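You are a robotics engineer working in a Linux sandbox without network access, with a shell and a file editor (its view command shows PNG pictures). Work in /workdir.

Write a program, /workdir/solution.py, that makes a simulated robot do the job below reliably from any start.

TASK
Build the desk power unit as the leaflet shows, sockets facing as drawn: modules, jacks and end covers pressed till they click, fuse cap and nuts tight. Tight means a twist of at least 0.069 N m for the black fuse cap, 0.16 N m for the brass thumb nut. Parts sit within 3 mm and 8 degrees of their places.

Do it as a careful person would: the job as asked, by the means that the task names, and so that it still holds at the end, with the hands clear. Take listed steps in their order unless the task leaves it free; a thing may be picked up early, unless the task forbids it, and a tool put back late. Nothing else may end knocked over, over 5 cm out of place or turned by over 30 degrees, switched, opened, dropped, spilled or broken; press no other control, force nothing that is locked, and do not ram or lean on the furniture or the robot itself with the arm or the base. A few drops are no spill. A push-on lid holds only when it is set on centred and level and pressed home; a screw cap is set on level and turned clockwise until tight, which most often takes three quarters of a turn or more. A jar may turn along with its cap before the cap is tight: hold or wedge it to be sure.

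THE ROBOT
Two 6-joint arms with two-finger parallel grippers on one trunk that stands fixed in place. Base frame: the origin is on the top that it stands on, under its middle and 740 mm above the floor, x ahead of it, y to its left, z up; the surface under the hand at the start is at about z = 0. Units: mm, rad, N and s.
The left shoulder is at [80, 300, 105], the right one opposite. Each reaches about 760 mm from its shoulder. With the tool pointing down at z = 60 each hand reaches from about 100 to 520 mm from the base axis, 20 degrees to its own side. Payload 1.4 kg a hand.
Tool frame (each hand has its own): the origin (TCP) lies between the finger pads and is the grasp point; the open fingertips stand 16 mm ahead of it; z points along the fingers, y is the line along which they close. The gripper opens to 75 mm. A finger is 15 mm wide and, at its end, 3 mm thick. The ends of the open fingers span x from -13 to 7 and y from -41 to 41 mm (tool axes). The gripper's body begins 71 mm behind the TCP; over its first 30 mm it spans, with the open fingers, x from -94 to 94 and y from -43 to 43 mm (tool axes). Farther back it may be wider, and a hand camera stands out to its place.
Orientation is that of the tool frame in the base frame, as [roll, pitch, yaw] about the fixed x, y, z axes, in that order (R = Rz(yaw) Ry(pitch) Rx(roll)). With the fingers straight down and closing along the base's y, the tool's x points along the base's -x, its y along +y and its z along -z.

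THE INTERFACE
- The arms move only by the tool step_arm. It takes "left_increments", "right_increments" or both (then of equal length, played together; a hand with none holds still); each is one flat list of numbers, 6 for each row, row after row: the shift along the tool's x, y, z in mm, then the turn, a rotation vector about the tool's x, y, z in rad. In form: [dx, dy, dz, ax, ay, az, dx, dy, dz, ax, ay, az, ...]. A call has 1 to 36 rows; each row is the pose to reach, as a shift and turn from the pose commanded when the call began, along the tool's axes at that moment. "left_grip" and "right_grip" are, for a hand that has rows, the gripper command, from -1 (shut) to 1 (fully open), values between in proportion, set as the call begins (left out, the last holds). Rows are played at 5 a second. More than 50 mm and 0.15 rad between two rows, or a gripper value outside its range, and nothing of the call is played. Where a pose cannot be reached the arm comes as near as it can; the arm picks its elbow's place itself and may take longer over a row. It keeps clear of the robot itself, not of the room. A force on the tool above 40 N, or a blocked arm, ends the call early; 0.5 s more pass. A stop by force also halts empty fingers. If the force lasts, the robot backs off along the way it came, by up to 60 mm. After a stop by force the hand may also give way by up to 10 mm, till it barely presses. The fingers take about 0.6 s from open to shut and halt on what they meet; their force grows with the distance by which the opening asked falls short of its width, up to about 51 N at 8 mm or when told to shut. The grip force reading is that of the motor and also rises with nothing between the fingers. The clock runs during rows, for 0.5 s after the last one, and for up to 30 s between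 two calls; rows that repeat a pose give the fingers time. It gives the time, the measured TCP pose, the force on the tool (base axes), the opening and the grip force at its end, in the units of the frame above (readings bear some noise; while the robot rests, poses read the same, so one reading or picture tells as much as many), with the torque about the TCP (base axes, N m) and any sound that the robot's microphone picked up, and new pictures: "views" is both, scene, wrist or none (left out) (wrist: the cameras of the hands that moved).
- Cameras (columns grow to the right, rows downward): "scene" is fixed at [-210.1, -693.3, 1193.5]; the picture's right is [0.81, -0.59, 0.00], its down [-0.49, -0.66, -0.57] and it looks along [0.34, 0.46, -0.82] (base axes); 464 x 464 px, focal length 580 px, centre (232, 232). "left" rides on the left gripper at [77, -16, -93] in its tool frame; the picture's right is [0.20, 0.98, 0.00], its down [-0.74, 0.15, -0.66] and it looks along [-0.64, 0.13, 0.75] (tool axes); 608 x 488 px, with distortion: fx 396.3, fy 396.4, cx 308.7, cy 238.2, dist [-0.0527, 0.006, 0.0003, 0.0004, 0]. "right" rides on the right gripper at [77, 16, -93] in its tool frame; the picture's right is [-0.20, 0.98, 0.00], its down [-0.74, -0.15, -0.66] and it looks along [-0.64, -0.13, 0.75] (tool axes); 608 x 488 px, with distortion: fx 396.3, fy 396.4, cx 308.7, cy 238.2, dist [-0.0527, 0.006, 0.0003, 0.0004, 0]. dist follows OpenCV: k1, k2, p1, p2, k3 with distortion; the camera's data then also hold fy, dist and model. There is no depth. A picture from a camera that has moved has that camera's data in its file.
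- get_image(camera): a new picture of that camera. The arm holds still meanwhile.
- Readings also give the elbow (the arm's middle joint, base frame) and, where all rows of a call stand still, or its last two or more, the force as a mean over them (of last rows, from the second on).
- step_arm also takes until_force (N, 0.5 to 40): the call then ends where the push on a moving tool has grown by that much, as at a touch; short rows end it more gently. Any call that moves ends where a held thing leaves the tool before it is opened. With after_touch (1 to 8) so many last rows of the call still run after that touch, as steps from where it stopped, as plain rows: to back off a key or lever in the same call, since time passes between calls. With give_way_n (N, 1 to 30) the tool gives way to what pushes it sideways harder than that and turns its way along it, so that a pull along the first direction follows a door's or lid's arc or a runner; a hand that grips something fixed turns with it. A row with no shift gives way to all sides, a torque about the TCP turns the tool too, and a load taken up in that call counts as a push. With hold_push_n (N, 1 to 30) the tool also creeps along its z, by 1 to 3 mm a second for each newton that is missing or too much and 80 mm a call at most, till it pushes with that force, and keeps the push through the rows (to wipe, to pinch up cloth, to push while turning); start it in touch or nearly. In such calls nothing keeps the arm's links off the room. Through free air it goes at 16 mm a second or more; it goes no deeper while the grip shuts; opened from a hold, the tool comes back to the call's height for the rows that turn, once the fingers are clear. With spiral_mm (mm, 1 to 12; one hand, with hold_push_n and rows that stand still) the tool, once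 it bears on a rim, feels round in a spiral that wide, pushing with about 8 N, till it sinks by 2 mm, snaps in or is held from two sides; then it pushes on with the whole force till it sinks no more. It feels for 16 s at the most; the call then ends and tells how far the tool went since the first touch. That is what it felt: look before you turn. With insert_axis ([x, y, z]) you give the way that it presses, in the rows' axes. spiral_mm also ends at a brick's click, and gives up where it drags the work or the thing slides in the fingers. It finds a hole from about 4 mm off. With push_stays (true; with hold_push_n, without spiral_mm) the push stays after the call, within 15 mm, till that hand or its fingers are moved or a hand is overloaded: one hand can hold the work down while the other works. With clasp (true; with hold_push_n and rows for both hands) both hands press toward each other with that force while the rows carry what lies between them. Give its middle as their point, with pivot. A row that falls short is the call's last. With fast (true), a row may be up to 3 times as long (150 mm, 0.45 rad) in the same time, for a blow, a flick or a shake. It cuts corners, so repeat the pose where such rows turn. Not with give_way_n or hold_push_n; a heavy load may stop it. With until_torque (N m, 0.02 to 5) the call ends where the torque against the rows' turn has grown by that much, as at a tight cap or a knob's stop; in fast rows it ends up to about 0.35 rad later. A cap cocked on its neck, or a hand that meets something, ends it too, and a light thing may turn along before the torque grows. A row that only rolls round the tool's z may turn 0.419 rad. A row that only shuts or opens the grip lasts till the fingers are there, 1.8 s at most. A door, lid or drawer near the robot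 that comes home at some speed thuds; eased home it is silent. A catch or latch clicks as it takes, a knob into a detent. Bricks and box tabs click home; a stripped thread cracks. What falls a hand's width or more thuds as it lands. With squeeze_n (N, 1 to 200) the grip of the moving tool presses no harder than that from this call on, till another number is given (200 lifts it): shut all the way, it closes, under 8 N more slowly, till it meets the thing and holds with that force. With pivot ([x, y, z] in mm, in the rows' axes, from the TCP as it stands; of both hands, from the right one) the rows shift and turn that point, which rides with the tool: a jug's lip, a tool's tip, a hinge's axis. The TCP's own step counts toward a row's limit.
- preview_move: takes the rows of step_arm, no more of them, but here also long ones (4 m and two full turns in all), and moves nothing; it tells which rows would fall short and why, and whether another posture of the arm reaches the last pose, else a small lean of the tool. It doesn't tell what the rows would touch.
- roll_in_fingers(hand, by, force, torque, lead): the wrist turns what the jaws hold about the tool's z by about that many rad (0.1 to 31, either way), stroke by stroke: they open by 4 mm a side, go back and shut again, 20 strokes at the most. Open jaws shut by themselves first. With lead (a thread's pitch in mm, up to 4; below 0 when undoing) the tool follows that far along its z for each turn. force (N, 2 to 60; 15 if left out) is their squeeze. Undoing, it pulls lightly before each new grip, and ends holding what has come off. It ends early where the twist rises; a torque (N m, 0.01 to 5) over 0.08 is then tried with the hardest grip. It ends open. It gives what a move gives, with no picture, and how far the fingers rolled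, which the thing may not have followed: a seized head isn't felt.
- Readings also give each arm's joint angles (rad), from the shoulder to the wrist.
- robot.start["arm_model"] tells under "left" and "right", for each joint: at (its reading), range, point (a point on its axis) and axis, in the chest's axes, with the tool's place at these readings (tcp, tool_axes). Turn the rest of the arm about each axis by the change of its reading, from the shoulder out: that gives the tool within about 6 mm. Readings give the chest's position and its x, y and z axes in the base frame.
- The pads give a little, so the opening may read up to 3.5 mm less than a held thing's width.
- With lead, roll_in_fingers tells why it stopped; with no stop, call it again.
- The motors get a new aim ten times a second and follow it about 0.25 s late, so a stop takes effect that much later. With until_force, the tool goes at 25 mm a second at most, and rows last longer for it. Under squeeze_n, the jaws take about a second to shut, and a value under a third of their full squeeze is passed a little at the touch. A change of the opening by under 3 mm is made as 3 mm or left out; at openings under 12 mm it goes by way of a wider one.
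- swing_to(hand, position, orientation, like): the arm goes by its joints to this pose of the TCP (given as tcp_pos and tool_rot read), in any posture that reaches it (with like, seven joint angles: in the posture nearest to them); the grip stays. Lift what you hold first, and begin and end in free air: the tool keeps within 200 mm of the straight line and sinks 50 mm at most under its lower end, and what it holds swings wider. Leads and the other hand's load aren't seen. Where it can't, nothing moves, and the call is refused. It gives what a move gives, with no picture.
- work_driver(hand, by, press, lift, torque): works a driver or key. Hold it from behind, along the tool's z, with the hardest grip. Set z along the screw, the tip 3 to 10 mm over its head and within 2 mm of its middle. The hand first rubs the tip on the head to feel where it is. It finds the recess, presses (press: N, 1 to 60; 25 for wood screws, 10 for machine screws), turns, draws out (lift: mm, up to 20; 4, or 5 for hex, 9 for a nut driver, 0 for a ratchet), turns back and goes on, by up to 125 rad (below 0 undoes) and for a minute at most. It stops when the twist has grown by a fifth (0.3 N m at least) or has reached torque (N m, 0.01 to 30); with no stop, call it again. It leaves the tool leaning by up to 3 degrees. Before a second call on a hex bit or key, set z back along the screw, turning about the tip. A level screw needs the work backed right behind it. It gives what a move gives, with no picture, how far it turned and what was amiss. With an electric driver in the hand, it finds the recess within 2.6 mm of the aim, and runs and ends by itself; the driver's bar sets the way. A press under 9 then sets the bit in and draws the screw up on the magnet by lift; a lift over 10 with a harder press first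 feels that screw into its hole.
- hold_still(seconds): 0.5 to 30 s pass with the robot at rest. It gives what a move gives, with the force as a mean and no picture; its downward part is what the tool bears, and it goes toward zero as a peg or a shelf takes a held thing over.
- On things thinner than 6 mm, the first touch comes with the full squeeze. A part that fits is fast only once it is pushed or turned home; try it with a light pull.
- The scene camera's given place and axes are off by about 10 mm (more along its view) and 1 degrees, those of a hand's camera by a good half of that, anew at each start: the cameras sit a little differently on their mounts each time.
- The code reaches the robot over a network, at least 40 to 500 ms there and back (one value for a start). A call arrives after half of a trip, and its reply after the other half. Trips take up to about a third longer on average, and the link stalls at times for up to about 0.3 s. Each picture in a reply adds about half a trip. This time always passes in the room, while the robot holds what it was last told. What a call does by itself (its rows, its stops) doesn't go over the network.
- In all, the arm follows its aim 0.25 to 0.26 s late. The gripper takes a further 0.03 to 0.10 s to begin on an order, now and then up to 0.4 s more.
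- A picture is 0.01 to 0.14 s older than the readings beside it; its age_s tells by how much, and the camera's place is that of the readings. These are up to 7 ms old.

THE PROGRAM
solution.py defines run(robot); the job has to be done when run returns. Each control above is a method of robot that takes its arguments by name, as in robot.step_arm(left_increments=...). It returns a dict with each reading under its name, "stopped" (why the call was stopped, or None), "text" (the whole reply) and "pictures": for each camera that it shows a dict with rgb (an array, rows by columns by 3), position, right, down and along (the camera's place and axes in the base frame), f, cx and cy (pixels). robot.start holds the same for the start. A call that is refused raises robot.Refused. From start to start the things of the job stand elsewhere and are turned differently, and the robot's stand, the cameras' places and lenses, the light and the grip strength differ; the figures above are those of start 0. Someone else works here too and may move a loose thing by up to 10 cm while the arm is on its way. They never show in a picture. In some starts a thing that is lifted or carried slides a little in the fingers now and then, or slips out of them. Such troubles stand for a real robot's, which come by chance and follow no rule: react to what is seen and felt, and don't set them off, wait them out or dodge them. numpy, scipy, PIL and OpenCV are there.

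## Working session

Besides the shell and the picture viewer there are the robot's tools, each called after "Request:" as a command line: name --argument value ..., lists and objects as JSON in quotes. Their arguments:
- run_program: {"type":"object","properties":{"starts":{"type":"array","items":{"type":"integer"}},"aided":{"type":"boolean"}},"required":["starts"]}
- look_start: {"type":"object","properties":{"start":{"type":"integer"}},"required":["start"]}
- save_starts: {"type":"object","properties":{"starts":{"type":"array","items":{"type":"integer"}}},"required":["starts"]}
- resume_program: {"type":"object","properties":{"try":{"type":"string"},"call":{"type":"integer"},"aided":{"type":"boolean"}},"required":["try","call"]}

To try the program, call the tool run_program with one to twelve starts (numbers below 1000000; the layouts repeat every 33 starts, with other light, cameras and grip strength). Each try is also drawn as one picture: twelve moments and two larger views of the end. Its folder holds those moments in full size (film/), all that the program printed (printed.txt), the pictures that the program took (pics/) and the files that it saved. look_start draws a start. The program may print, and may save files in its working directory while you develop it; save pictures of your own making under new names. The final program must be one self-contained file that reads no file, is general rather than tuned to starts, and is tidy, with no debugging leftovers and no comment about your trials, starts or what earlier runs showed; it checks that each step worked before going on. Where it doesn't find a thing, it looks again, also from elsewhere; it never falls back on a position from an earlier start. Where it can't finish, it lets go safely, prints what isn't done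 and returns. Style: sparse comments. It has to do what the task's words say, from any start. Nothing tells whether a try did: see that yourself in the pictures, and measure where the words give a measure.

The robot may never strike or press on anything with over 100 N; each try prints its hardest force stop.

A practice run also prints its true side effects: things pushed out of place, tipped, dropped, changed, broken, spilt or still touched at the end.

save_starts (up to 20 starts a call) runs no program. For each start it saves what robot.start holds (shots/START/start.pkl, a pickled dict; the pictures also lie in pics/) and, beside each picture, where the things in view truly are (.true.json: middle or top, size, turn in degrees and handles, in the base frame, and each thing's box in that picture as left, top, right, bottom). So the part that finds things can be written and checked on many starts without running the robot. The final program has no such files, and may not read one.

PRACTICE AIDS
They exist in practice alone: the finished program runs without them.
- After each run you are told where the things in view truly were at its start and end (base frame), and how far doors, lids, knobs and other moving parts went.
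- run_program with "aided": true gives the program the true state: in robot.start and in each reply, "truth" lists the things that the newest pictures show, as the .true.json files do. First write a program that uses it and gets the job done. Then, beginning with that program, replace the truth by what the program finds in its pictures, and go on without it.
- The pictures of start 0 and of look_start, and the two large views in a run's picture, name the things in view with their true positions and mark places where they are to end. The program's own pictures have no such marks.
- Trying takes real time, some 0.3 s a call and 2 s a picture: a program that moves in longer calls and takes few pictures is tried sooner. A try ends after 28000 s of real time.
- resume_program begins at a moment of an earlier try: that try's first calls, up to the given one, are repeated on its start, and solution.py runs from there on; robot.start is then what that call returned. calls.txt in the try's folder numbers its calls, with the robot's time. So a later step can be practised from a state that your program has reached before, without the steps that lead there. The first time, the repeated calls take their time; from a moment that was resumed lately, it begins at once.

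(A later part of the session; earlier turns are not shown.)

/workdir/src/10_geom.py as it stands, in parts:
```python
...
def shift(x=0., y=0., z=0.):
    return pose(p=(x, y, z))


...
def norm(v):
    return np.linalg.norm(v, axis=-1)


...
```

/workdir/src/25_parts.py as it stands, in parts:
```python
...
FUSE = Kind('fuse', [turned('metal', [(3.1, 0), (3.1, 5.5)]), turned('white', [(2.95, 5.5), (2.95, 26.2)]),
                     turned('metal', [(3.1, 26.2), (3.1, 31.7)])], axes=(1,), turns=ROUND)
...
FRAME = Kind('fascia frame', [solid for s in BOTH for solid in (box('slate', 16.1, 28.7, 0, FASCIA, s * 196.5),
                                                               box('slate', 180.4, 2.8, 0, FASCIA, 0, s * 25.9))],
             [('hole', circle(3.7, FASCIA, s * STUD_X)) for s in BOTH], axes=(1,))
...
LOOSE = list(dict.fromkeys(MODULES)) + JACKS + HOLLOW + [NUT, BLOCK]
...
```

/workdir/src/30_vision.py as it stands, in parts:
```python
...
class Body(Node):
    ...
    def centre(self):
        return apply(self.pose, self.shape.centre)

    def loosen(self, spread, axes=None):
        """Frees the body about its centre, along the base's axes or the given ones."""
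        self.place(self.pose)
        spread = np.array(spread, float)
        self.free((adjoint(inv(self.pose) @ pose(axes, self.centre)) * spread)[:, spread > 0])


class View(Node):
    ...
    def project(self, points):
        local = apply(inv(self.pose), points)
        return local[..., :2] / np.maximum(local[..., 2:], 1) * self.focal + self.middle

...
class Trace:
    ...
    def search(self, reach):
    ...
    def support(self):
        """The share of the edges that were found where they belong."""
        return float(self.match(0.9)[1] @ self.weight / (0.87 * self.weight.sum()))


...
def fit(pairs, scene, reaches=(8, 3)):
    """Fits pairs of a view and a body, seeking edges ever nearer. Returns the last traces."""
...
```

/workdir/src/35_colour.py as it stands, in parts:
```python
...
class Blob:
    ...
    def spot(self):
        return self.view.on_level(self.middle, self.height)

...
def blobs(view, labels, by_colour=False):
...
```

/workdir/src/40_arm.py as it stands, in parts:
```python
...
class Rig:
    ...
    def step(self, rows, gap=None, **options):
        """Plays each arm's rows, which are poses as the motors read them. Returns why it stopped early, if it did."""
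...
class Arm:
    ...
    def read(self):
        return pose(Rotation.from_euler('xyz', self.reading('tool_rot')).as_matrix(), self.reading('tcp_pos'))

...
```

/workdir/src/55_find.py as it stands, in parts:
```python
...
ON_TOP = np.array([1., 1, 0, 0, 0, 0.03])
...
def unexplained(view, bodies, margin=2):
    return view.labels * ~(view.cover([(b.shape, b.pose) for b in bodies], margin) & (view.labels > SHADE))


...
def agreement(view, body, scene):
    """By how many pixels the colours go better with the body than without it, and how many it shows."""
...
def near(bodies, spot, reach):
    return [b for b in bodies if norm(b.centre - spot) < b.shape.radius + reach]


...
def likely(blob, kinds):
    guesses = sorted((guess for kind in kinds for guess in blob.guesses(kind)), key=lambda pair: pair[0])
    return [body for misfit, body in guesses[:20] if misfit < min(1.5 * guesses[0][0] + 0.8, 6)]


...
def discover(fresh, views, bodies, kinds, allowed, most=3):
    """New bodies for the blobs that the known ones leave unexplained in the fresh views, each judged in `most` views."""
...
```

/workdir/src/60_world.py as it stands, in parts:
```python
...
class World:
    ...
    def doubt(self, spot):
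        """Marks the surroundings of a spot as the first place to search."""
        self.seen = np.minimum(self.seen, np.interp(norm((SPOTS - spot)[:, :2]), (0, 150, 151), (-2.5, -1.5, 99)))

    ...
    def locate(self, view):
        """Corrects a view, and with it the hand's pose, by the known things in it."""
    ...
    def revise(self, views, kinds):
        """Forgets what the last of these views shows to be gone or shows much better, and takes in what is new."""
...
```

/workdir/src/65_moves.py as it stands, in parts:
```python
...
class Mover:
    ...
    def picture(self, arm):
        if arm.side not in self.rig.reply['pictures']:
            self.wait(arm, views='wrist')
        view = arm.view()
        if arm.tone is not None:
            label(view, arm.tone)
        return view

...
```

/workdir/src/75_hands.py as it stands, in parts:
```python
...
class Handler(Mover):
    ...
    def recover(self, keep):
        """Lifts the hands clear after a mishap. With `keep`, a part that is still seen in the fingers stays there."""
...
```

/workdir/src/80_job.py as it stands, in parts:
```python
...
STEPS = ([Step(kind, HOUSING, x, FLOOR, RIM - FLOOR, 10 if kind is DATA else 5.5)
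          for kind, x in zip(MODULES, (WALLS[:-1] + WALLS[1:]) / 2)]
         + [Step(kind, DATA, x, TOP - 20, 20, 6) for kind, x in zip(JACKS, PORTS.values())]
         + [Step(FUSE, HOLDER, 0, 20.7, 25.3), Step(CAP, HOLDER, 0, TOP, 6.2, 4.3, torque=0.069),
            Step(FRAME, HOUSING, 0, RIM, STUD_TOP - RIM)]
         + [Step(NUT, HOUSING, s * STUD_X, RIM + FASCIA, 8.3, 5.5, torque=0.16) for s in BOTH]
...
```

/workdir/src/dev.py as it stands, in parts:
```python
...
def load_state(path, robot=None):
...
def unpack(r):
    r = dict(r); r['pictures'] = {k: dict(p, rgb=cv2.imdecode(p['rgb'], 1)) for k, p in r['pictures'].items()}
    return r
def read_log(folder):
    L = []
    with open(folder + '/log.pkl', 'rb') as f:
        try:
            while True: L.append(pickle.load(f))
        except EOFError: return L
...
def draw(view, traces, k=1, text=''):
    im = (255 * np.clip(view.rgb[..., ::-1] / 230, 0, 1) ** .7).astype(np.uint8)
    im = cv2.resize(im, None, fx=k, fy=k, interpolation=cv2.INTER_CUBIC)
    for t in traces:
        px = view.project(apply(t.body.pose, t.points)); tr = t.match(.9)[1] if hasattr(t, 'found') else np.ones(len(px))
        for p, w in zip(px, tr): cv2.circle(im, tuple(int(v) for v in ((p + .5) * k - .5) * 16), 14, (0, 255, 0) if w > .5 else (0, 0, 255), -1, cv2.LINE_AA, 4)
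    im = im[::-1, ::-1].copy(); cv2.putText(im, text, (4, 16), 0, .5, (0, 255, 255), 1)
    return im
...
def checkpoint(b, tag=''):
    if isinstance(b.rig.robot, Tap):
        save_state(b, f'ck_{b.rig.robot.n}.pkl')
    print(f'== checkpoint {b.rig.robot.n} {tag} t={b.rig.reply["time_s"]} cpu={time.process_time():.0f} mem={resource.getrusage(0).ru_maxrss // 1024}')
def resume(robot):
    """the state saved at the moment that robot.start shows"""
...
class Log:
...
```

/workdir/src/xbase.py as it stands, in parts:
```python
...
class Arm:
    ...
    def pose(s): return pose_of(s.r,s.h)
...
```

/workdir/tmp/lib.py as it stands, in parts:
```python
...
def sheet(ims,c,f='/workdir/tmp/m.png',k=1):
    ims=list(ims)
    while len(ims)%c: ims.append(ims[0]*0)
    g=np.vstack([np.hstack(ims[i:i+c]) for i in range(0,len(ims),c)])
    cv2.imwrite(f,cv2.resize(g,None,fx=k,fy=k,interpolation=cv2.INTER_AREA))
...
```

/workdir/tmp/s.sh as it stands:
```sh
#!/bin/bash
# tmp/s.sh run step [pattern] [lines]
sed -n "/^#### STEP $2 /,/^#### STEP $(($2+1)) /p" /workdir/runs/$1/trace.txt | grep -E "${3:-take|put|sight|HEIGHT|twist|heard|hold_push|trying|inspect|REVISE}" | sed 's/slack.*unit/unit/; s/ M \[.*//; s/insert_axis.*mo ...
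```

```bash
cd /workdir; cat src/30_vision.py | sed -n 1,249p
```

```text
# ---------------------------------------------------------------- fitting edges

OPPONENT = np.array([[1 / 3, 1 / 3, 1 / 3], [0.7, -0.7, 0], [0.4, 0.4, -0.8]], np.float32)


class Unknown:
    """Numbers that a fit finds, each expected near zero with unit spread."""

    def __init__(self, size):
        self.value = np.zeros(size)


class Node:
    """A pose that a fit may change: its home, moved by a matrix times each of its unknowns."""

    def __init__(self, at):
        self.place(at)

    def place(self, at):
        self.home, self.pose, self.terms = at, at, []

    def free(self, play, unknown=None):
        self.terms.append((unknown or Unknown(play.shape[1]), play))
        self.update()

    def update(self):
        if self.terms:
            self.pose = self.home @ from_twist(sum(play @ unknown.value for unknown, play in self.terms))


class Body(Node):
    def __init__(self, kind, at):
        super().__init__(at)
        self.kind, self.shape = kind, kind.shape
        self.merit = self.score = self.certainty = 0.

    @property
    def centre(self):
        return apply(self.pose, self.shape.centre)

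    def loosen(self, spread, axes=None):
        """Frees the body about its centre, along the base's axes or the given ones."""
        self.place(self.pose)
        spread = np.array(spread, float)
        self.free((adjoint(inv(self.pose) @ pose(axes, self.centre)) * spread)[:, spread > 0])


class View(Node):
    """One undistorted picture and the pose of its camera."""

    def __init__(self, picture, at):
        super().__init__(at)
        self.focal = np.array([picture['f'], picture.get('fy', picture['f'])])
        self.middle = np.array([picture['cx'], picture['cy']])
        K = np.array([[self.focal[0], 0, self.middle[0]], [0, self.focal[1], self.middle[1]], [0, 0, 1]])
        self.size = np.array(picture['rgb'].shape[1::-1])
        maps = cv2.initUndistortRectifyMap(K, np.array(picture.get('dist', np.zeros(5)), float), None, K,
                                           tuple(map(int, self.size)), cv2.CV_32FC1)
        image = cv2.remap(np.uint8(picture['rgb']), *maps, cv2.INTER_CUBIC, borderMode=cv2.BORDER_REPLICATE)
        self.rgb = cv2.GaussianBlur(image, (0, 0), 0.6)
        self.hand = []
        self.labels = self.arm = self.read = None

    @property
    def eye(self):
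        return self.pose[:3, 3]

    def project(self, points):
        local = apply(inv(self.pose), points)
        return local[..., :2] / np.maximum(local[..., 2:], 1) * self.focal + self.middle

    def rays(self, pixels):
        flat = (np.asarray(pixels, float) - self.middle) / self.focal
        return unit(np.concatenate([flat, np.ones(flat.shape[:-1] + (1,))], -1)) @ self.pose[:3, :3].T

    def on_level(self, pixels, z):
        rays, eye = self.rays(pixels), self.eye
        return eye + rays * (z - eye[2]) / np.minimum(rays[..., 2:], -1e-3)

    def shows(self, pixels, border=3):
        return ((pixels > border) & (pixels < self.size - 1 - border)).all(-1)

    def sample(self, pixels):
        grid = np.float32(pixels).reshape(len(pixels), -1, 2)
        values = cv2.remap(self.rgb, grid, None, cv2.INTER_LINEAR, borderMode=cv2.BORDER_REPLICATE)
        return np.float32(values).reshape(pixels.shape[:-1] + (3,))

    def label_at(self, pixels, labels=None):
        column, row = np.moveaxis(np.clip(np.rint(pixels), 0, self.size - 1).astype(int), -1, 0)
        return (self.labels if labels is None else labels)[row, column]

    def cover(self, things, margin):
        """The pixels behind these pairs of shape and pose."""
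        mask = np.zeros(self.rgb.shape[:2], np.uint8)
        for shape, at in things:
            for solid in shape.solids:
                local = apply(inv(self.pose) @ at, solid)
                front, back = local[local[:, 2] > 5], local[local[:, 2] <= 5][:, None]
                if len(front):
                    cut = front + (back - front) * (front[:, 2:] - 5) / (front[:, 2:] - back[..., 2:])
                    local = np.vstack([front, cut.reshape(-1, 3)])
                    outline = cv2.convexHull(np.int32(local[:, :2] / local[:, 2:] * self.focal + self.middle + 0.5))
                    cv2.fillConvexPoly(mask, outline, 1)
        return cv2.dilate(mask, disc(margin)) > 0

    def cast(self, pixels, bodies):
        """What each pixel should show: distance, normal, paint and the index of the body (-1: the top)."""
        rays, eye = self.rays(pixels), self.eye
        distance = (eye[2] + 4) / np.maximum(-rays[:, 2], 1e-3)
        normal, paint, owner = np.tile(UP, (len(rays), 1)), np.zeros(len(rays), int), np.full(len(rays), -1)
        things = [(b.shape, b.pose) for b in bodies] + [(shape, self.pose @ at) for shape, at in self.hand]
        for index, (shape, at) in enumerate(things):
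            towards = apply(at, shape.centre) - eye
            close = np.flatnonzero(towards @ towards - (rays @ towards) ** 2 < shape.radius ** 2)
            if len(close):
                d, n, p = shape.cast(apply(inv(at), eye), rays[close] @ at[:3, :3])
                first = d < distance[close]
                close = close[first]
                distance[close], normal[close], paint[close] = d[first], n[first] @ at[:3, :3].T, p[first]
                owner[close] = index
        return distance, normal, paint, owner


class Trace:
    """Points on the edges of a body that a view should show, and the edges found across them."""

    def __init__(self, view, body, scene, spacing=5., most=500):
        self.view, self.body = view, body
        shape, eye = body.shape, view.eye
        front = shape.normals @ apply(inv(body.pose), eye) > shape.offsets
        one, other = front[shape.face_a], front[shape.face_b]
        edge = np.flatnonzero(np.where(shape.smooth, one != other, one | other))
        a, b = apply(body.pose, shape.a[edge]), apply(body.pose, shape.b[edge])
        closest = a + (b - a) * np.clip(((eye - a) * (b - a)).sum(1) / norm(b - a) ** 2, 0, 1)[:, None]
        count = np.ceil(norm(b - a) / norm(closest - eye) * view.focal[0] / spacing - 0.3).astype(int)
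        self.edge = np.repeat(edge, count)
        self.share = (np.arange(count.sum()) - np.repeat(np.cumsum(count) - count, count) + 0.5) / np.repeat(count, count)
        along = shape.b[self.edge] - shape.a[self.edge]
        self.points = shape.a[self.edge] + along * self.share[:, None]
        self.pixels = view.project(apply(body.pose, self.points))
        step = view.project(apply(body.pose, self.points + along / np.repeat(count, count)[:, None])) - self.pixels
        self.across = unit(step)[:, ::-1] * (1, -1)
        self.weight = np.minimum(norm(step) / 5, 1) / np.sqrt(1 + np.repeat(count, count) / 12)
        self.contrast = np.zeros((len(self.edge), 3))
        shown = np.flatnonzero(view.shows(self.pixels) & (self.weight > 0.08))
        self.keep(shown[::len(shown) // (2 * most) + 1])
        if len(self.edge):
            self.drop_hidden([body] + [b for b in scene if b is not body])

    def keep(self, chosen):
        for name in ('edge', 'share', 'points', 'pixels', 'across', 'weight', 'contrast'):
            setattr(self, name, getattr(self, name)[chosen])

    def drop_hidden(self, scene):
        n = len(self.edge)
        sides = np.vstack([self.pixels + k * self.across for k in (0.5, -0.5, 0, 2.5, -2.5)])
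        distance, normal, paint, owner = (v.reshape(5, n, *v.shape[1:]) for v in self.view.cast(sides, scene))
        depth = norm(apply(self.body.pose, self.points) - self.view.eye)
        own = (owner[:2] == 0).any(0) & (distance[2] > depth - 0.3)
        crease = 1 - (normal[0] * normal[1]).sum(1)
        step = np.abs(distance[0] - distance[1]) > 1.5 + depth / 150
        colours = PALETTE[paint[:2]]
        self.contrast = (colours[0] - colours[1]) @ OPPONENT.T / colours.mean((0, 2))[:, None]
        self.contrast[:, 0] -= np.clip(self.contrast[:, 0], -0.45, 0.45)
        self.contrast[norm(self.contrast) < 0.3] = 0
        plain = paint[0] == paint[1]
        self.weight = self.weight * np.where(plain, np.where((crease > 0.5) | step, 0.6, 0.25), 1)
        self.keep(own & (~plain | (crease > 0.1) | step) & (owner < len(scene)).all(0))

    def response(self, pixels, reach):
        """Strength of the edge at each whole step across, up to `reach` pixels to both sides."""
        steps = np.arange(-reach - 1, reach + 2)[:, None, None] * self.across[:, None, None, :]
        taps = np.array([-1.6, 0, 1.6])[:, None] * (self.across[:, ::-1] * (1, -1))[:, None, None, :]
        profile = self.view.sample(pixels[:, None, None, :] + steps + taps).mean(2) @ OPPONENT.T
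        slope = profile[:, 2:] - profile[:, :-2]
        signed = np.maximum((slope * unit(self.contrast)[:, None]).sum(2), 0)
        strength = np.where(self.contrast.any(1)[:, None], signed, norm(slope))
        return strength, ndimage.uniform_filter1d(profile[:, 1:-1, 0], 5, axis=1) + 40

    def search(self, reach):
        strength, level = self.response(self.pixels, reach + 1)
        before, here, after = strength[:, :-2], strength[:, 1:-1], strength[:, 2:]
        peaks = np.where((here >= before) & (here > after), here / level[:, 1:-1], 0)
        best = np.argsort(-peaks, 1)[:, :4]
        offset = np.arange(-reach, reach + 1) + (after - before) / np.maximum(4 * here - 2 * before - 2 * after, 1e-6)
        peaks = np.take_along_axis(peaks, best, 1)
        self.belief = peaks ** 2 / (peaks ** 2 + 0.05 ** 2) * (0.6 + 0.4 * np.minimum(peaks / 0.25, 1))
        self.found = (self.pixels * self.across).sum(1)[:, None] + np.take_along_axis(offset, best, 1)

    def match(self, blur):
        """Each point's distance from its edge, and the trust in it."""
        pixels = self.view.project(apply(self.body.pose, self.points))
        miss = (pixels * self.across).sum(1)[:, None] - self.found
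        odds = self.belief * np.exp(-0.5 * np.minimum((miss / blur) ** 2, 50))
        total = odds.sum(1) + 1e-12
        return (odds * miss).sum(1) / total, total / (total + 0.15)

    def equations(self, blur):
        """Normal equations for a small move of the body in the camera's frame."""
        miss, trust = self.match(blur)
        local = apply(inv(self.view.pose) @ self.body.pose, self.points)
        flat = self.across * self.view.focal / local[:, 2:]
        push = np.c_[flat, -(flat * local[:, :2]).sum(1) / local[:, 2]]
        J = np.c_[push, np.cross(local, push)]
        weighted = J.T * (trust * self.weight / blur ** 2)
        return weighted @ J, weighted @ miss

    def support(self):
        """The share of the edges that were found where they belong."""
        return float(self.match(0.9)[1] @ self.weight / (0.87 * self.weight.sum()))


def refine(traces, blurs):
    """Moves the views and bodies of the traces till the edges agree."""
    nodes = list(dict.fromkeys(n for t in traces for n in (t.view, t.body)))
    unknowns = list(dict.fromkeys(u for n in nodes for u, _ in n.terms))
    if not unknowns:
        return
    ends = np.cumsum([len(u.value) for u in unknowns])
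    slots = {u: np.arange(end - len(u.value), end) for u, end in zip(unknowns, ends)}
    for blur in blurs:
        H, g = np.eye(ends[-1]), np.concatenate([u.value for u in unknowns])
        for t in traces:
            if t.view.terms or t.body.terms:
                h, b = t.equations(blur)
                carry = adjoint(inv(t.view.pose) @ t.body.pose)
                J = np.hstack([-play for _, play in t.view.terms] + [carry @ play for _, play in t.body.terms])
                slot = np.concatenate([slots[u] for u, _ in t.view.terms + t.body.terms])
                np.add.at(H, np.ix_(slot, slot), J.T @ h @ J)
                np.add.at(g, slot, J.T @ b)
        step = -np.linalg.solve(H, g)
        for u in unknowns:
            u.value = u.value + step[slots[u]]
        for n in nodes:
            n.update()


def fit(pairs, scene, reaches=(8, 3)):
    """Fits pairs of a view and a body, seeking edges ever nearer. Returns the last traces."""
    traces = []
    for reach in reaches:
        traces = [t for t in (Trace(view, body, scene) for view, body in pairs) if len(t.edge) > 5]
        for t in traces:
            t.search(reach)
        if traces:
            refine(traces, np.geomspace(reach / 2, max(reach / 7, 0.7), 6))
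    return traces
```

```bash
cd /workdir; tmp/s.sh 037_start302 3 "take|put|trying|inspect|REVISE|leant|GIV|heard" 50 220; grep -n "white socket" runs/037_start302/trace.txt | head -20 | cut -c1-200; sed -n 1,25p runs/037_start302/printed.txt | cut -c1-200
```

```text
 take white socket at [200. 470. 20.] up 1.0 left tilt 0 w 44 cost 0.2 via []
 94 inspect white socket True [ 0. -0. 0. 0. 0. -0.01] white socket 1.3
leant: forced drop at [200. 473. 87.]
 [102] heard: thud
trying again: the held thing left the tool
 take white socket at [377. 234. 20.] up -1.0 left tilt -45 w 44 cost 3.8 via [[240.0, 360.0], [220.0, 420.0]]
 105 inspect white socket False [-1.27 1.55 0. 0. 0. 3.2 ] charger module 0.82
 106 REVISE +charger module[381. 229. 20.]
 107 REVISE -charger module[382. 228. 20.] +white socket[221. 476. 20.] +charger module[382. 229. 20.]
 take white socket at [221. 476. 20.] up 1.0 left tilt 15 w 45 cost 1.0 via []
 108 inspect white socket True [ 0. 0. 0. 0. 0. -0.01] white socket 1.3
 [129] heard: snap
18:  19 REVISE -white socket[200. 470.  20.] +white socket[199. 470.  20.]
105:#### STEP 2 white socket
106: take white socket at [383. 269.  20.] up 1.0 left tilt 0 w 45 cost 0.0 via []
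109:  67 inspect white socket True [ 0.  0.  0.  0.  0. -0.] white socket 1.32
121: take white socket at [273. 425.  20.] up 1.0 left tilt -8 w 45 cost 1.0 via []
124:  77 inspect white socket True [-0.    0.    0.    0.    0.    0.02] white socket 1.24
125:  77 REVISE +white socket[377. 234.  20.]
148:  90 HEIGHT white socket 8.0 sup 0.94 slack [ 0.7 -0.  -0.4  0.1  0.3 -0.1] unit 0.91 [283.5  -2.6 -90. ]
153:  93 HEIGHT white socket -0.1 sup 0.96 slack [ 0.4  0.  -0.1 -0.   0.1  0. ] unit 0.91 [283.7  -2.4 -90. ]
155:#### STEP 3 white socket
156: take white socket at [200. 470.  20.] up 1.0 left tilt 0 w 44 cost 0.2 via []
159:  94 inspect white socket True [ 0.   -0.    0.    0.    0.   -0.01] white socket 1.3
172: take white socket at [377. 234.  20.] up -1.0 left tilt -45 w 44 cost 3.8 via [[240.0, 360.0], [220.0, 420.0]]
175:  105 inspect white socket False [-1.27  1.55  0.    0.    0.    3.2 ] charger module 0.82
179:  107 REVISE -charger module[382. 228.  20.] +white socket[221. 476.  20.] +charger module[382. 229.  20.]
180: take white socket at [221. 476.  20.] up 1.0 left tilt 15 w 45 cost 1.0 via []
183:  108 inspect white socket True [ 0.    0.    0.    0.    0.   -0.01] white socket 1.3
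218:  127 HEIGHT white socket 9.0 sup 0.97 slack [-0.9  0.1 -0.2 -0.1  0.   0. ] unit 0.89 [283.7  -2.3 -90. ]
223:  130 HEIGHT white socket -0.1 sup 0.97 slack [ 0.   0.1 -1.   0.   0.2  0. ] unit 0.93 [283.8  -2.2 -90. ]
225:#### STEP 4 white socket
```

```bash
cd /workdir; ls runs/037_start302/v10* runs/037_start302/v07*; python3 - <<'E'
import cv2,numpy as np
a=[cv2.imread(f'/workdir/runs/037_start302/v{n:03d}.jpg') for n in (77,105)]
cv2.imwrite('/workdir/tmp/m.png',np.hstack(a))
E
```

```text
runs/037_start302/v072.jpg
runs/037_start302/v077.jpg
runs/037_start302/v100.jpg
runs/037_start302/v105.jpg
runs/037_start302/v108.jpg
```

View /workdir/tmp/m.png

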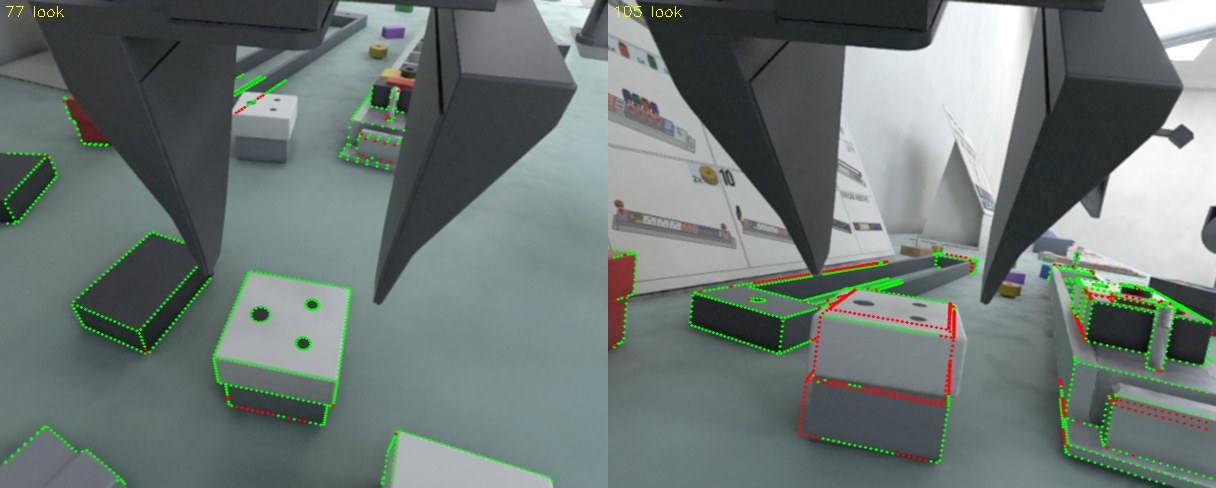

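```bash
cd /workdir; cat > src/x12.py <<'E'


def run(robot):
    with Log():
        b = resume(robot); w = b.world; step = STEPS[len(w.built) - 1]
        if step.kind is FUSE:
            w.loose = [x for x in w.loose if x.kind is not FUSE]; b.block_tries = 0; w.doubt(np.array([141., -62, 0]))
            b.recover(False)
        b.rig.robot.n = 1000; checkpoint(b, 'begin')
        views = []
        for i in range(12):
            b.search(views, step.kind); w.revise(views, LOOSE + [FUSE] * (step.kind is FUSE))
            checkpoint(b, 'view')
E
./mk x12; echo '/workdir/runs/037_start302/ck_130.pkl' > tmp/resume.txt; grep -n -A6 "forced drop at \[141" runs/037_start300/trace.txt | cut -c1-150
```

```text
952:leant: forced drop at [141. -62.  80.]
953-  549 wait (4, np.float64(21.34164710020082)) {} moved [ 0.1 -0.1 -0. ] gap 21.3 0.0 F [-0.4, -0.6, -1.1]
954-  550 wait (5, 0) {} moved [-0.1  0.2  0.5] gap 0.0 18.5 F [-0.9, 2.6, -0.2]
955-trying again: the held thing left the tool
956-  552 travel l [161. -79. 176.] miss [ 0.2 -0.5 -0.8]
957-  553 travel l [205.  35. 196.] miss [ 0.5  0.1 -0.7]
958-  554 travel l [394. -91. 183.] miss [ 0.7 -0.3  0.2]
```

Request:
resume_program --try "037_start302" --call 130

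```text
start 302: the program ran to its end; ended at 425 s after 12 calls; force stops 0; side effects: none; picture: runs/038_start302/film.png
truly, at the start (base frame, mm): cartridge fuse middle [526.0, -274.0, 21.0], turned -106.0 degrees; fascia frame middle [454.0, 1.0, 9.0], turned 87.0 degrees; black switch module middle [194.0, 253.0, 22.0], turned -81.0 degrees; yellow fuse module middle [254.0, 328.0, 23.0], turned -78.0 degrees; white socket module middle [200.0, 469.0, 20.0], turned -84.0 degrees; white socket module middle [382.0, 270.0, 20.0], turned -71.0 degrees; white socket module middle [273.0, 424.0, 20.0], turned -79.0 degrees; red socket module middle [502.0, 274.0, 20.0], turned 21.0 degrees; grey charger module middle [324.0, 511.0, 11.0], turned -9.0 degrees; black data module middle [173.0, -107.0, 20.0], turned -66.0 degrees; blue number module middle [298.0, -288.0, 11.0], turned 155.0 degrees; blue data jack middle [232.0, -308.0, 7.0], turned -94.0 degrees; green data jack middle [383.0, -359.0, 7.0], turned -8.0 degrees; orange data jack middle [223.0, -255.0, 7.0], turned 101.0 degrees; purple data jack middle [360.0, -167.0, 7.0], turned 38.0 degrees; black fuse cap middle [279.0, -378.0, 10.0], turned -142.0 degrees
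truly, at the end (base frame, mm): fascia frame middle [454.0, 1.0, 9.0], turned 87.0 degrees; black switch module middle [284.0, 167.0, 28.0], turned -91.0 degrees; yellow fuse module middle [284.0, 144.0, 29.0], turned -90.0 degrees; white socket module middle [284.0, 66.0, 26.0], turned -91.0 degrees; white socket module middle [374.0, 241.0, 20.0], turned -74.0 degrees; white socket module middle [284.0, 111.0, 26.0], turned -91.0 degrees; red socket module middle [502.0, 274.0, 20.0], turned 21.0 degrees; grey charger module middle [324.0, 511.0, 11.0], turned -9.0 degrees; black data module middle [173.0, -107.0, 20.0], turned -66.0 degrees; blue number module middle [298.0, -288.0, 11.0], turned 155.0 degrees; blue data jack middle [232.0, -308.0, 7.0], turned -94.0 degrees; green data jack middle [383.0, -359.0, 7.0], turned -8.0 degrees; orange data jack middle [223.0, -255.0, 7.0], turned 101.0 degrees; purple data jack middle [360.0, -167.0, 7.0], turned 38.0 degrees; black fuse cap middle [279.0, -378.0, 10.0], turned -142.0 degrees; brass thumb nut middle [355.0, -55.0, 7.0], turned 110.0 degrees
```

```bash
cd /workdir; echo '/workdir/runs/037_start300/ck_533.pkl' > tmp/resume.txt; cat runs/038_start302/trace.txt | cut -c1-150 | grep -v checkp; cat tmp/a1.py; ls runs/038_start302
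```

```text
resume /workdir/runs/037_start302/ck_130.pkl 0.8
  1001 travel l [296. 303. 153.] miss [-1.5  1.  -0.8]
  1002 travel l [251. 419. 172.] miss [ 0.8 -1.6 -0.8]
  1002 REVISE -charger module[325. 512.  11.] +charger module[325. 512.  11.]
  1003 travel l [435. 195. 198.] miss [-0.6 -2.7  0.8]
  1004 travel l [295. 332. 143.] miss [ 1.6  1.2 -1. ]
  1005 travel l [ 307. -140.  215.] miss [-1.1  0.3  2.9]
  1006 travel r [ 286. -274.  156.] miss [-0.5  0.3 -0.3]
  1007 travel l [376.  37. 179.] miss [ 1.7  2.5 -0.1]
  1008 travel l [232. 449. 131.] miss [-0.   1.1 -0.7]
  1009 travel r [ 356. -301.  173.] miss [-1.2  0.5  1.6]
  1009 REVISE -number module[ 296. -288.   11.] +number module[ 297. -288.   11.]
  1010 travel l [348. 227. 176.] miss [-2.9 -1.3 -0.8]
  1011 travel r [ 371. -340.  200.] miss [ 1.3 -0.3 -0.9]
  1012 travel l [392. 255. 195.] miss [-0.9  0.2 -0.7]
exec(open('/workdir/tmp/lib.py').read())
run=sys.argv[1]; P=np.array([float(x) for x in sys.argv[2].split(',')]); first,last=int(sys.argv[3]),int(sys.argv[4])
cks=sorted(int(f.split('_')[-1][:-4]) for f in glob.glob(f'/workdir/runs/{run}/ck_*'))
b=load_state(f'/workdir/runs/{run}/ck_{max([cks[0]]+[c for c in cks if c<=first])}.pkl'); w=b.world
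print('on top',at_cells(w.top,P),'inside',at_cells(w.inside,P))
ims=[]
for n,name,kw,r in read_log('/workdir/runs/'+run):
    if not first<=n<=last: continue
    for side,p in r['pictures'].items():
        if side=='scene': continue
        b.rig.reply=unpack(r); a=[a for a in b.rig.arms if a.side==side][0]; a.slack=np.zeros(6)
        eye=a.tool@a.mount; a.blind.place(eye); px=a.blind.project(P); loc=apply(inv(eye),P)
        if a.blind.shows(px) and loc[2]>0 and len(ims)<16:
            v=a.view(); label(v,a.tone)
            if v.label_at(px)>0:
                print(n,side,px.round(),round(norm(loc)),v.label_at(px))
                im=cv2.getRectSubPix(v.rgb[...,::-1].copy(),(160,160),tuple(px)); lb=cv2.getRectSubPix(LC[v.labels],(160,160),tuple(px.round()))
                cv2.putText(im,str(n),(4,16),0,.5,(0,255,255),1); ims.append(np.vstack([im,lb]))
pv=plan_view(w); cv2.imwrite('/workdir/tmp/n.png',pv)
if ims: sheet(ims,8)
calls.txt
ck_1000.pkl
ck_1001.pkl
ck_1002.pkl
ck_1003.pkl
ck_1004.pkl
ck_1005.pkl
ck_1006.pkl
ck_1007.pkl
ck_1008.pkl
ck_1009.pkl
ck_1010.pkl
ck_1011.pkl
ck_1012.pkl
film
film.png
log.pkl
pics
printed.txt
solution.py
trace.txt
```

Request:
resume_program --try "037_start300" --call 550

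```text
start 300: the program ran to its end; ended at 1710 s after 14 calls; force stops 0; side effects: none; picture: runs/039_start300/film.png
truly, at the start (base frame, mm): cartridge fuse middle [537.0, -167.0, 21.0], turned -92.0 degrees; fascia frame middle [385.0, 60.0, 9.0], turned 88.0 degrees; black switch module middle [477.0, 169.0, 11.0], turned 136.0 degrees; yellow fuse module middle [203.0, 347.0, 23.0], turned -61.0 degrees; white socket module middle [146.0, 438.0, 20.0], turned -118.0 degrees; white socket module middle [363.0, 327.0, 20.0], turned -14.0 degrees; white socket module middle [340.0, 482.0, 20.0], turned -67.0 degrees; red socket module middle [530.0, 367.0, 20.0], turned -19.0 degrees; black data module middle [320.0, -356.0, 20.0], turned 2.0 degrees; blue number module middle [153.0, -112.0, 11.0], turned -60.0 degrees; blue data jack middle [584.0, -263.0, 7.0], turned -150.0 degrees; purple data jack middle [144.0, 73.0, 7.0], turned -16.0 degrees; black fuse cap middle [241.0, -263.0, 10.0], turned -135.0 degrees; brass thumb nut middle [411.0, -241.0, 7.0], turned -6.0 degrees; black end cover middle [313.0, 392.0, 20.0], turned -62.0 degrees; brass thumb nut middle [466.0, -384.0, 7.0], turned -38.0 degrees
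truly, at the end (base frame, mm): fascia frame middle [385.0, 60.0, 9.0], turned 88.0 degrees; black switch module middle [284.0, 267.0, 28.0], turned -90.0 degrees; yellow fuse module middle [284.0, 244.0, 29.0], turned -90.0 degrees; white socket module middle [284.0, 121.0, 26.0], turned -90.0 degrees; white socket module middle [284.0, 211.0, 26.0], turned -90.0 degrees; white socket module middle [284.0, 166.0, 26.0], turned -90.0 degrees; red socket module middle [284.0, 76.0, 26.0], turned -90.0 degrees; grey charger module middle [284.0, 42.0, 26.0], turned -90.0 degrees; black data module middle [284.0, -15.0, 26.0], turned -90.0 degrees; blue number module middle [284.0, -71.0, 26.0], turned 91.0 degrees; blue data jack middle [284.0, 17.0, 42.0], turned -92.0 degrees; green data jack middle [284.0, -4.0, 42.0], turned 89.0 degrees; orange data jack middle [284.0, -25.0, 42.0], turned 90.0 degrees; black fuse cap middle [241.0, -263.0, 10.0], turned -135.0 degrees; brass thumb nut middle [411.0, -241.0, 7.0], turned -6.0 degrees; black end cover middle [313.0, 392.0, 20.0], turned -62.0 degrees
```

```bash
cd /workdir; python3 tmp/a1.py 038_start302 374,241,20 1000 1012; cp tmp/m.png tmp/m1.png; python3 tmp/a1.py 039_start300 141,-62,8 1000 1012; python3 - <<'E'
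import cv2,numpy as np
a,b=cv2.imread('/workdir/tmp/m1.png'),cv2.imread('/workdir/tmp/m.png')
cv2.imwrite('/workdir/tmp/m.png',np.vstack([a[:320],b[:320]]))
E
```

```text
on top 1 inside 179.45117
1001 left [322. 116.] 282 5
1003 left [418. 240.] 313 5
1004 left [314.  87.] 284 4
1010 left [238. 203.] 280 5
1012 left [413. 175.] 294 5
on top 1 inside 396.0
1001 left [380. 149.] 246 5
1004 right [102.  44.] 333 1
1005 left [387.  69.] 340 4
1006 right [283. 175.] 278 4
1009 right [120. 339.] 335 1
```

View /workdir/tmp/m.png

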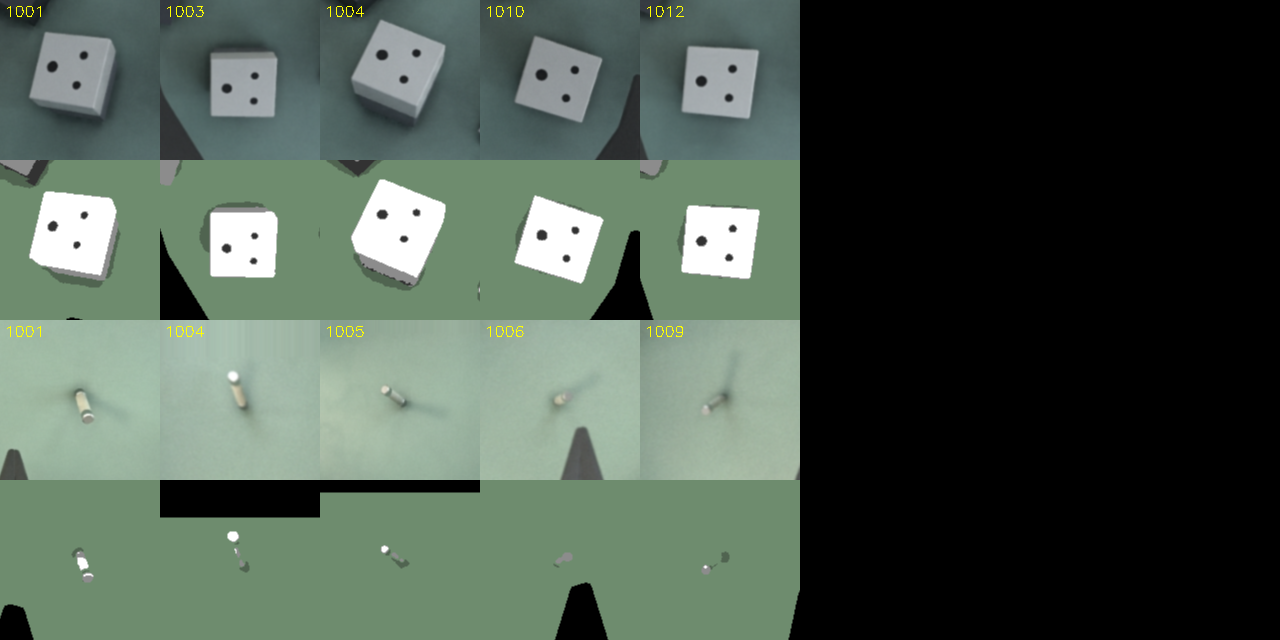

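```bash
cd /workdir; cat > tmp/c2.py <<'E'
import os; os.environ['QUIET']='1'
exec(open('/workdir/tmp/lib.py').read())
run='038_start302'; L={e[0]:e for e in read_log('/workdir/runs/'+run)}
P=np.array([374,241,20.])
for n in (1001,1003,1004,1010,1012):
    b=load_state(f'/workdir/runs/{run}/ck_{n-1}.pkl'); w=b.world; b.rig.reply=unpack(L[n][3]); a=b.rig.arms[0]; a.slack=np.zeros(6)
    v=b.picture(a); w.locate(v)
    for x in near(w.loose,P,20):
        if x.kind is not FRAME: print(n,x.kind.name,x.centre.round(),x.pose[2,:3].round(1),'merit',round(1/x.merit),agreement(v,x,w.bodies).round())
    print('  blobs',[(bl.spot.round(),round(bl.alone,2),round(1/bl.merit)) for bl in blobs(v,v.labels) if norm(bl.spot-P)<40])
    w.loose=[x for x in w.loose if x.kind is FRAME or norm(x.centre-P)>30]
    print('  new',[(x.kind.name,x.centre.round(),round(x.score,2)) for x in discover([v],[v],w.bodies,LOOSE,w.on_top)])
E
python3 tmp/c2.py
```

```text
1001 charger module [372. 252.  20.] [0. 0. 1.] merit 1 [2261. 3287.]
1001 charger module [381. 229.  20.] [-0.  0. -1.] merit 3532 [1909. 2687.]
  blobs [(array([380., 238.,  17.]), np.float64(1.0), 312)]
  new [('white socket', array([375., 241.,  20.]), np.float64(1.34))]
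1003 charger module [372. 251.  20.] [0. 0. 1.] merit 1 [1376. 2142.]
1003 charger module [381. 230.  20.] [-0.  0. -1.] merit 3532 [1547. 2241.]
  blobs [(array([372., 244.,  16.]), np.float64(1.0), 334)]
  new [('white socket', array([375., 241.,  20.]), np.float64(1.38))]
1004 charger module [372. 252.  20.] [0. 0. 1.] merit 1 [2759. 3921.]
1004 charger module [381. 229.  20.] [-0.  0. -1.] merit 3532 [1684. 2392.]
  blobs [(array([379., 237.,  17.]), np.float64(1.0), 318)]
  new [('white socket', array([375., 241.,  20.]), np.float64(1.32))]
1010 charger module [372. 252.  20.] [0. 0. 1.] merit 1 [1566. 2481.]
1010 charger module [380. 230.  20.] [-0.  0. -1.] merit 3532 [1476. 2083.]
  blobs [(array([375., 242.,  16.]), np.float64(1.0), 288)]
  new [('white socket', array([375., 241.,  20.]), np.float64(1.43))]
1012 charger module [372. 251.  20.] [0. 0. 1.] merit 1 [1528. 2399.]
1012 charger module [380. 230.  20.] [-0.  0. -1.] merit 3532 [1465. 2070.]
  blobs [(array([374., 242.,  16.]), np.float64(1.0), 303)]
  new [('white socket', array([375., 241.,  20.]), np.float64(1.42))]
```

```bash
cd /workdir; cat > tmp/c3.py <<'E'
import os; os.environ['QUIET']='1'
exec(open('/workdir/tmp/lib.py').read())
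run='039_start300'; L={e[0]:e for e in read_log('/workdir/runs/'+run)}
P=np.array([141,-62,16.]); ims=[]
for n in (1001,1004,1005,1006,1009):
    b=load_state(f'/workdir/runs/{run}/ck_{n-1}.pkl'); w=b.world; b.rig.reply=unpack(L[n][3]); a=[a for a in b.rig.arms if a.side in L[n][3]['pictures']][0]; a.slack=np.zeros(6)
    v=b.picture(a); w.locate(v)
    B=[bl for bl in blobs(v,unexplained(v,w.bodies)) if norm(bl.spot-P)<40]
    print(n,'  blobs',[(bl.spot.round(),round(bl.alone,2),round(bl.size,1),len(likely(bl,[FUSE]))) for bl in B])
    best=None
    for dx,dy in itertools.product((-6,0,6),repeat=2):
        f=Body(FUSE,shift(141+dx,-62+dy)); f.loosen(4*ON_TOP); T=fit([(v,f)],w.bodies,(6,3)); s=support(T)
        if best is None or s>best[0]: best=s,f,T
    print('   ',round(best[0],2),best[1].centre.round(1),sum(t.weight.sum() for t in best[2]).round(1))
    im=draw(v,best[2],4)[::-1,::-1]; ims.append(cv2.getRectSubPix(im.copy(),(240,240),tuple(v.project(P)*4)))
sheet(ims,5)
E
python3 tmp/c3.py
```

```text
1001   blobs []
    0.92 [140.6 -62.2  15.8] 27.6
1004   blobs []
    0.82 [141.2 -61.5  15.8] 28.2
1005   blobs []
    0.87 [141.1 -62.1  15.8] 22.6
1006   blobs []
    0.75 [141.5 -61.2  15.8] 19.9
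1009   blobs []
    0.76 [140.1 -62.5  15.8] 22.7
```

View /workdir/tmp/m.png

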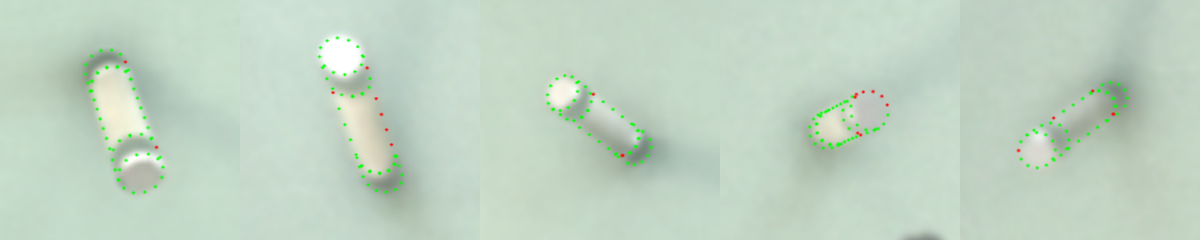

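```bash
cd /workdir; ls -la runs/03[456]*/log.pkl; cat tmp/sub.py; cat src/x10.py; grep -n "fuse" runs/03[456]*/trace.txt | cut -c1-170 | head -30
```

```text
-rw-r--r-- 1 agent agent  369617 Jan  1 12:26 runs/034_start286/log.pkl
-rw-r--r-- 1 agent agent 9451369 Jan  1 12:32 runs/035_start286/log.pkl
-rw-r--r-- 1 agent agent 7737881 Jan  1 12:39 runs/036_start286/log.pkl
def sub(f,a,b,n=1):
    import glob
    f=glob.glob(f'/workdir/src/{f}*.py')[0]
    s=open(f).read(); assert s.count(a)>=1,(f,a); open(f,'w').write(s.replace(a,b) if n==0 else s.replace(a,b,n))
def cut(f,a,b,new):
    import glob
    f=glob.glob(f'/workdir/src/{f}*.py')[0]
    s=open(f).read(); i=s.index(a); j=s.index(b,i+1) if b else len(s); open(f,'w').write(s[:i]+new+s[j:])


def run(robot):
    with Log():
        b = resume(robot); step = STEPS[13]; b.rebuffs = 0; b.used = []
        arm, _ = b.fetch(FUSE, b.seat(step, step.inside) @ FUSE.twins[::2], step.lean)
        at = arm.tool[:3, 3]
        spot = SPOTS[np.argmax(np.minimum(b.world.openness(SPOTS, arm.held), 70) - 0.1 * norm(SPOTS - (250, -200, 0)))]
        b.travel(arm, shift(*(spot - at)[:2], 40) @ arm.tool @ turn(y=0.3))
        b.wait(arm, 5, 30); b.wait(arm, 5, 0)
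        b.recover(False); checkpoint(b, 'dropped')
        go(b, 14)
runs/035_start286/trace.txt:2: take fuse at [ 478. -304.   21.] up 1.0 right tilt 7 w 6 cost 0.5 via []
runs/035_start286/trace.txt:5:  381 inspect fuse True [-0.01 -0.    0.    0.    0.   -0.19] fuse 1.08
runs/035_start286/trace.txt:15:#### STEP 13 fuse
runs/035_start286/trace.txt:17:  390 REVISE +fuse[ 162. -157.    3.]
runs/035_start286/trace.txt:18: take fuse at [ 162. -157.    3.] up 0.0 right tilt 8 w 6 cost 13.2 via [[246.0, -468.0]]
runs/035_start286/trace.txt:21:  391 inspect fuse True [ 0.    0.05  0.01  0.2   0.   -0.  ] fuse 1.14
runs/035_start286/trace.txt:34: take fuse at [ 260. -461.    3.] up 0.0 right tilt 35 w 6 cost 5.2 via [[160.0, 100.0]]
runs/035_start286/trace.txt:37:  401 inspect fuse True [ 0.   -0.05 -0.01 -0.12  0.    0.  ] fuse 1.3
runs/035_start286/trace.txt:39:trying again: the right hand does not get down to the fuse
runs/035_start286/trace.txt:41: take fuse at [ 260. -462.    3.] up 0.0 right tilt 35 w 6 cost 6.2 via [[160.0, 100.0]]
runs/035_start286/trace.txt:44:  405 inspect fuse True [ 0.   -0.17 -0.01 -0.55  0.    0.  ] fuse 1.28
runs/035_start286/trace.txt:46:trying again: the right hand does not get down to the fuse
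runs/035_start286/trace.txt:48: take fuse at [ 260. -462.    3.] up 0.0 right tilt 35 w 6 cost 7.2 via [[160.0, 100.0]]
runs/035_start286/trace.txt:51:  409 inspect fuse True [ 0.    0.07 -0.01  0.18  0.   -0.  ] fuse 1.3
runs/035_start286/trace.txt:53:trying again: the right hand does not get down to the fuse
runs/035_start286/trace.txt:55: take fuse at [ 260. -463.    3.] up 0.0 right tilt 35 w 6 cost 8.2 via [[160.0, 100.0]]
runs/035_start286/trace.txt:58:  413 inspect fuse True [ 0.   -0.01 -0.01 -0.02  0.    0.  ] fuse 1.27
runs/035_start286/trace.txt:60:trying again: the right hand does not get down to the fuse
runs/035_start286/trace.txt:62: take fuse at [ 260. -462.    3.] up 0.0 right tilt 35 w 6 cost 9.2 via [[160.0, 100.0]]
runs/035_start286/trace.txt:65:  417 inspect fuse True [ 0.   -0.01 -0.01 -0.02  0.    0.  ] fuse 1.25
runs/035_start286/trace.txt:67:trying again: the right hand does not get down to the fuse
runs/035_start286/trace.txt:69: take fuse at [ 260. -463.    3.] up 0.0 right tilt 35 w 6 cost 10.2 via [[160.0, 100.0]]
runs/035_start286/trace.txt:72:  421 inspect fuse True [ 0.    0.05  0.    0.14  0.   -0.  ] fuse 1.3
runs/035_start286/trace.txt:74:trying again: the right hand does not get down to the fuse
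runs/035_start286/trace.txt:76: take fuse at [ 260. -463.    3.] up 0.0 right tilt 35 w 6 cost 11.2 via [[160.0, 100.0]]
runs/035_start286/trace.txt:79:  425 inspect fuse True [ 0.   -0.    0.01 -0.01  0.    0.  ] fuse 1.33
runs/035_start286/trace.txt:81:trying again: the right hand does not get down to the fuse
runs/035_start286/trace.txt:83: take fuse at [ 260. -463.    3.] up 0.0 right tilt 35 w 6 cost 12.2 via [[160.0, 100.0]]
runs/035_start286/trace.txt:86:  429 inspect fuse True [ 0.    0.38 -0.    1.33  0.   -0.  ] fuse 1.3
runs/035_start286/trace.txt:88:trying again: the right hand does not get down to the fuse
```

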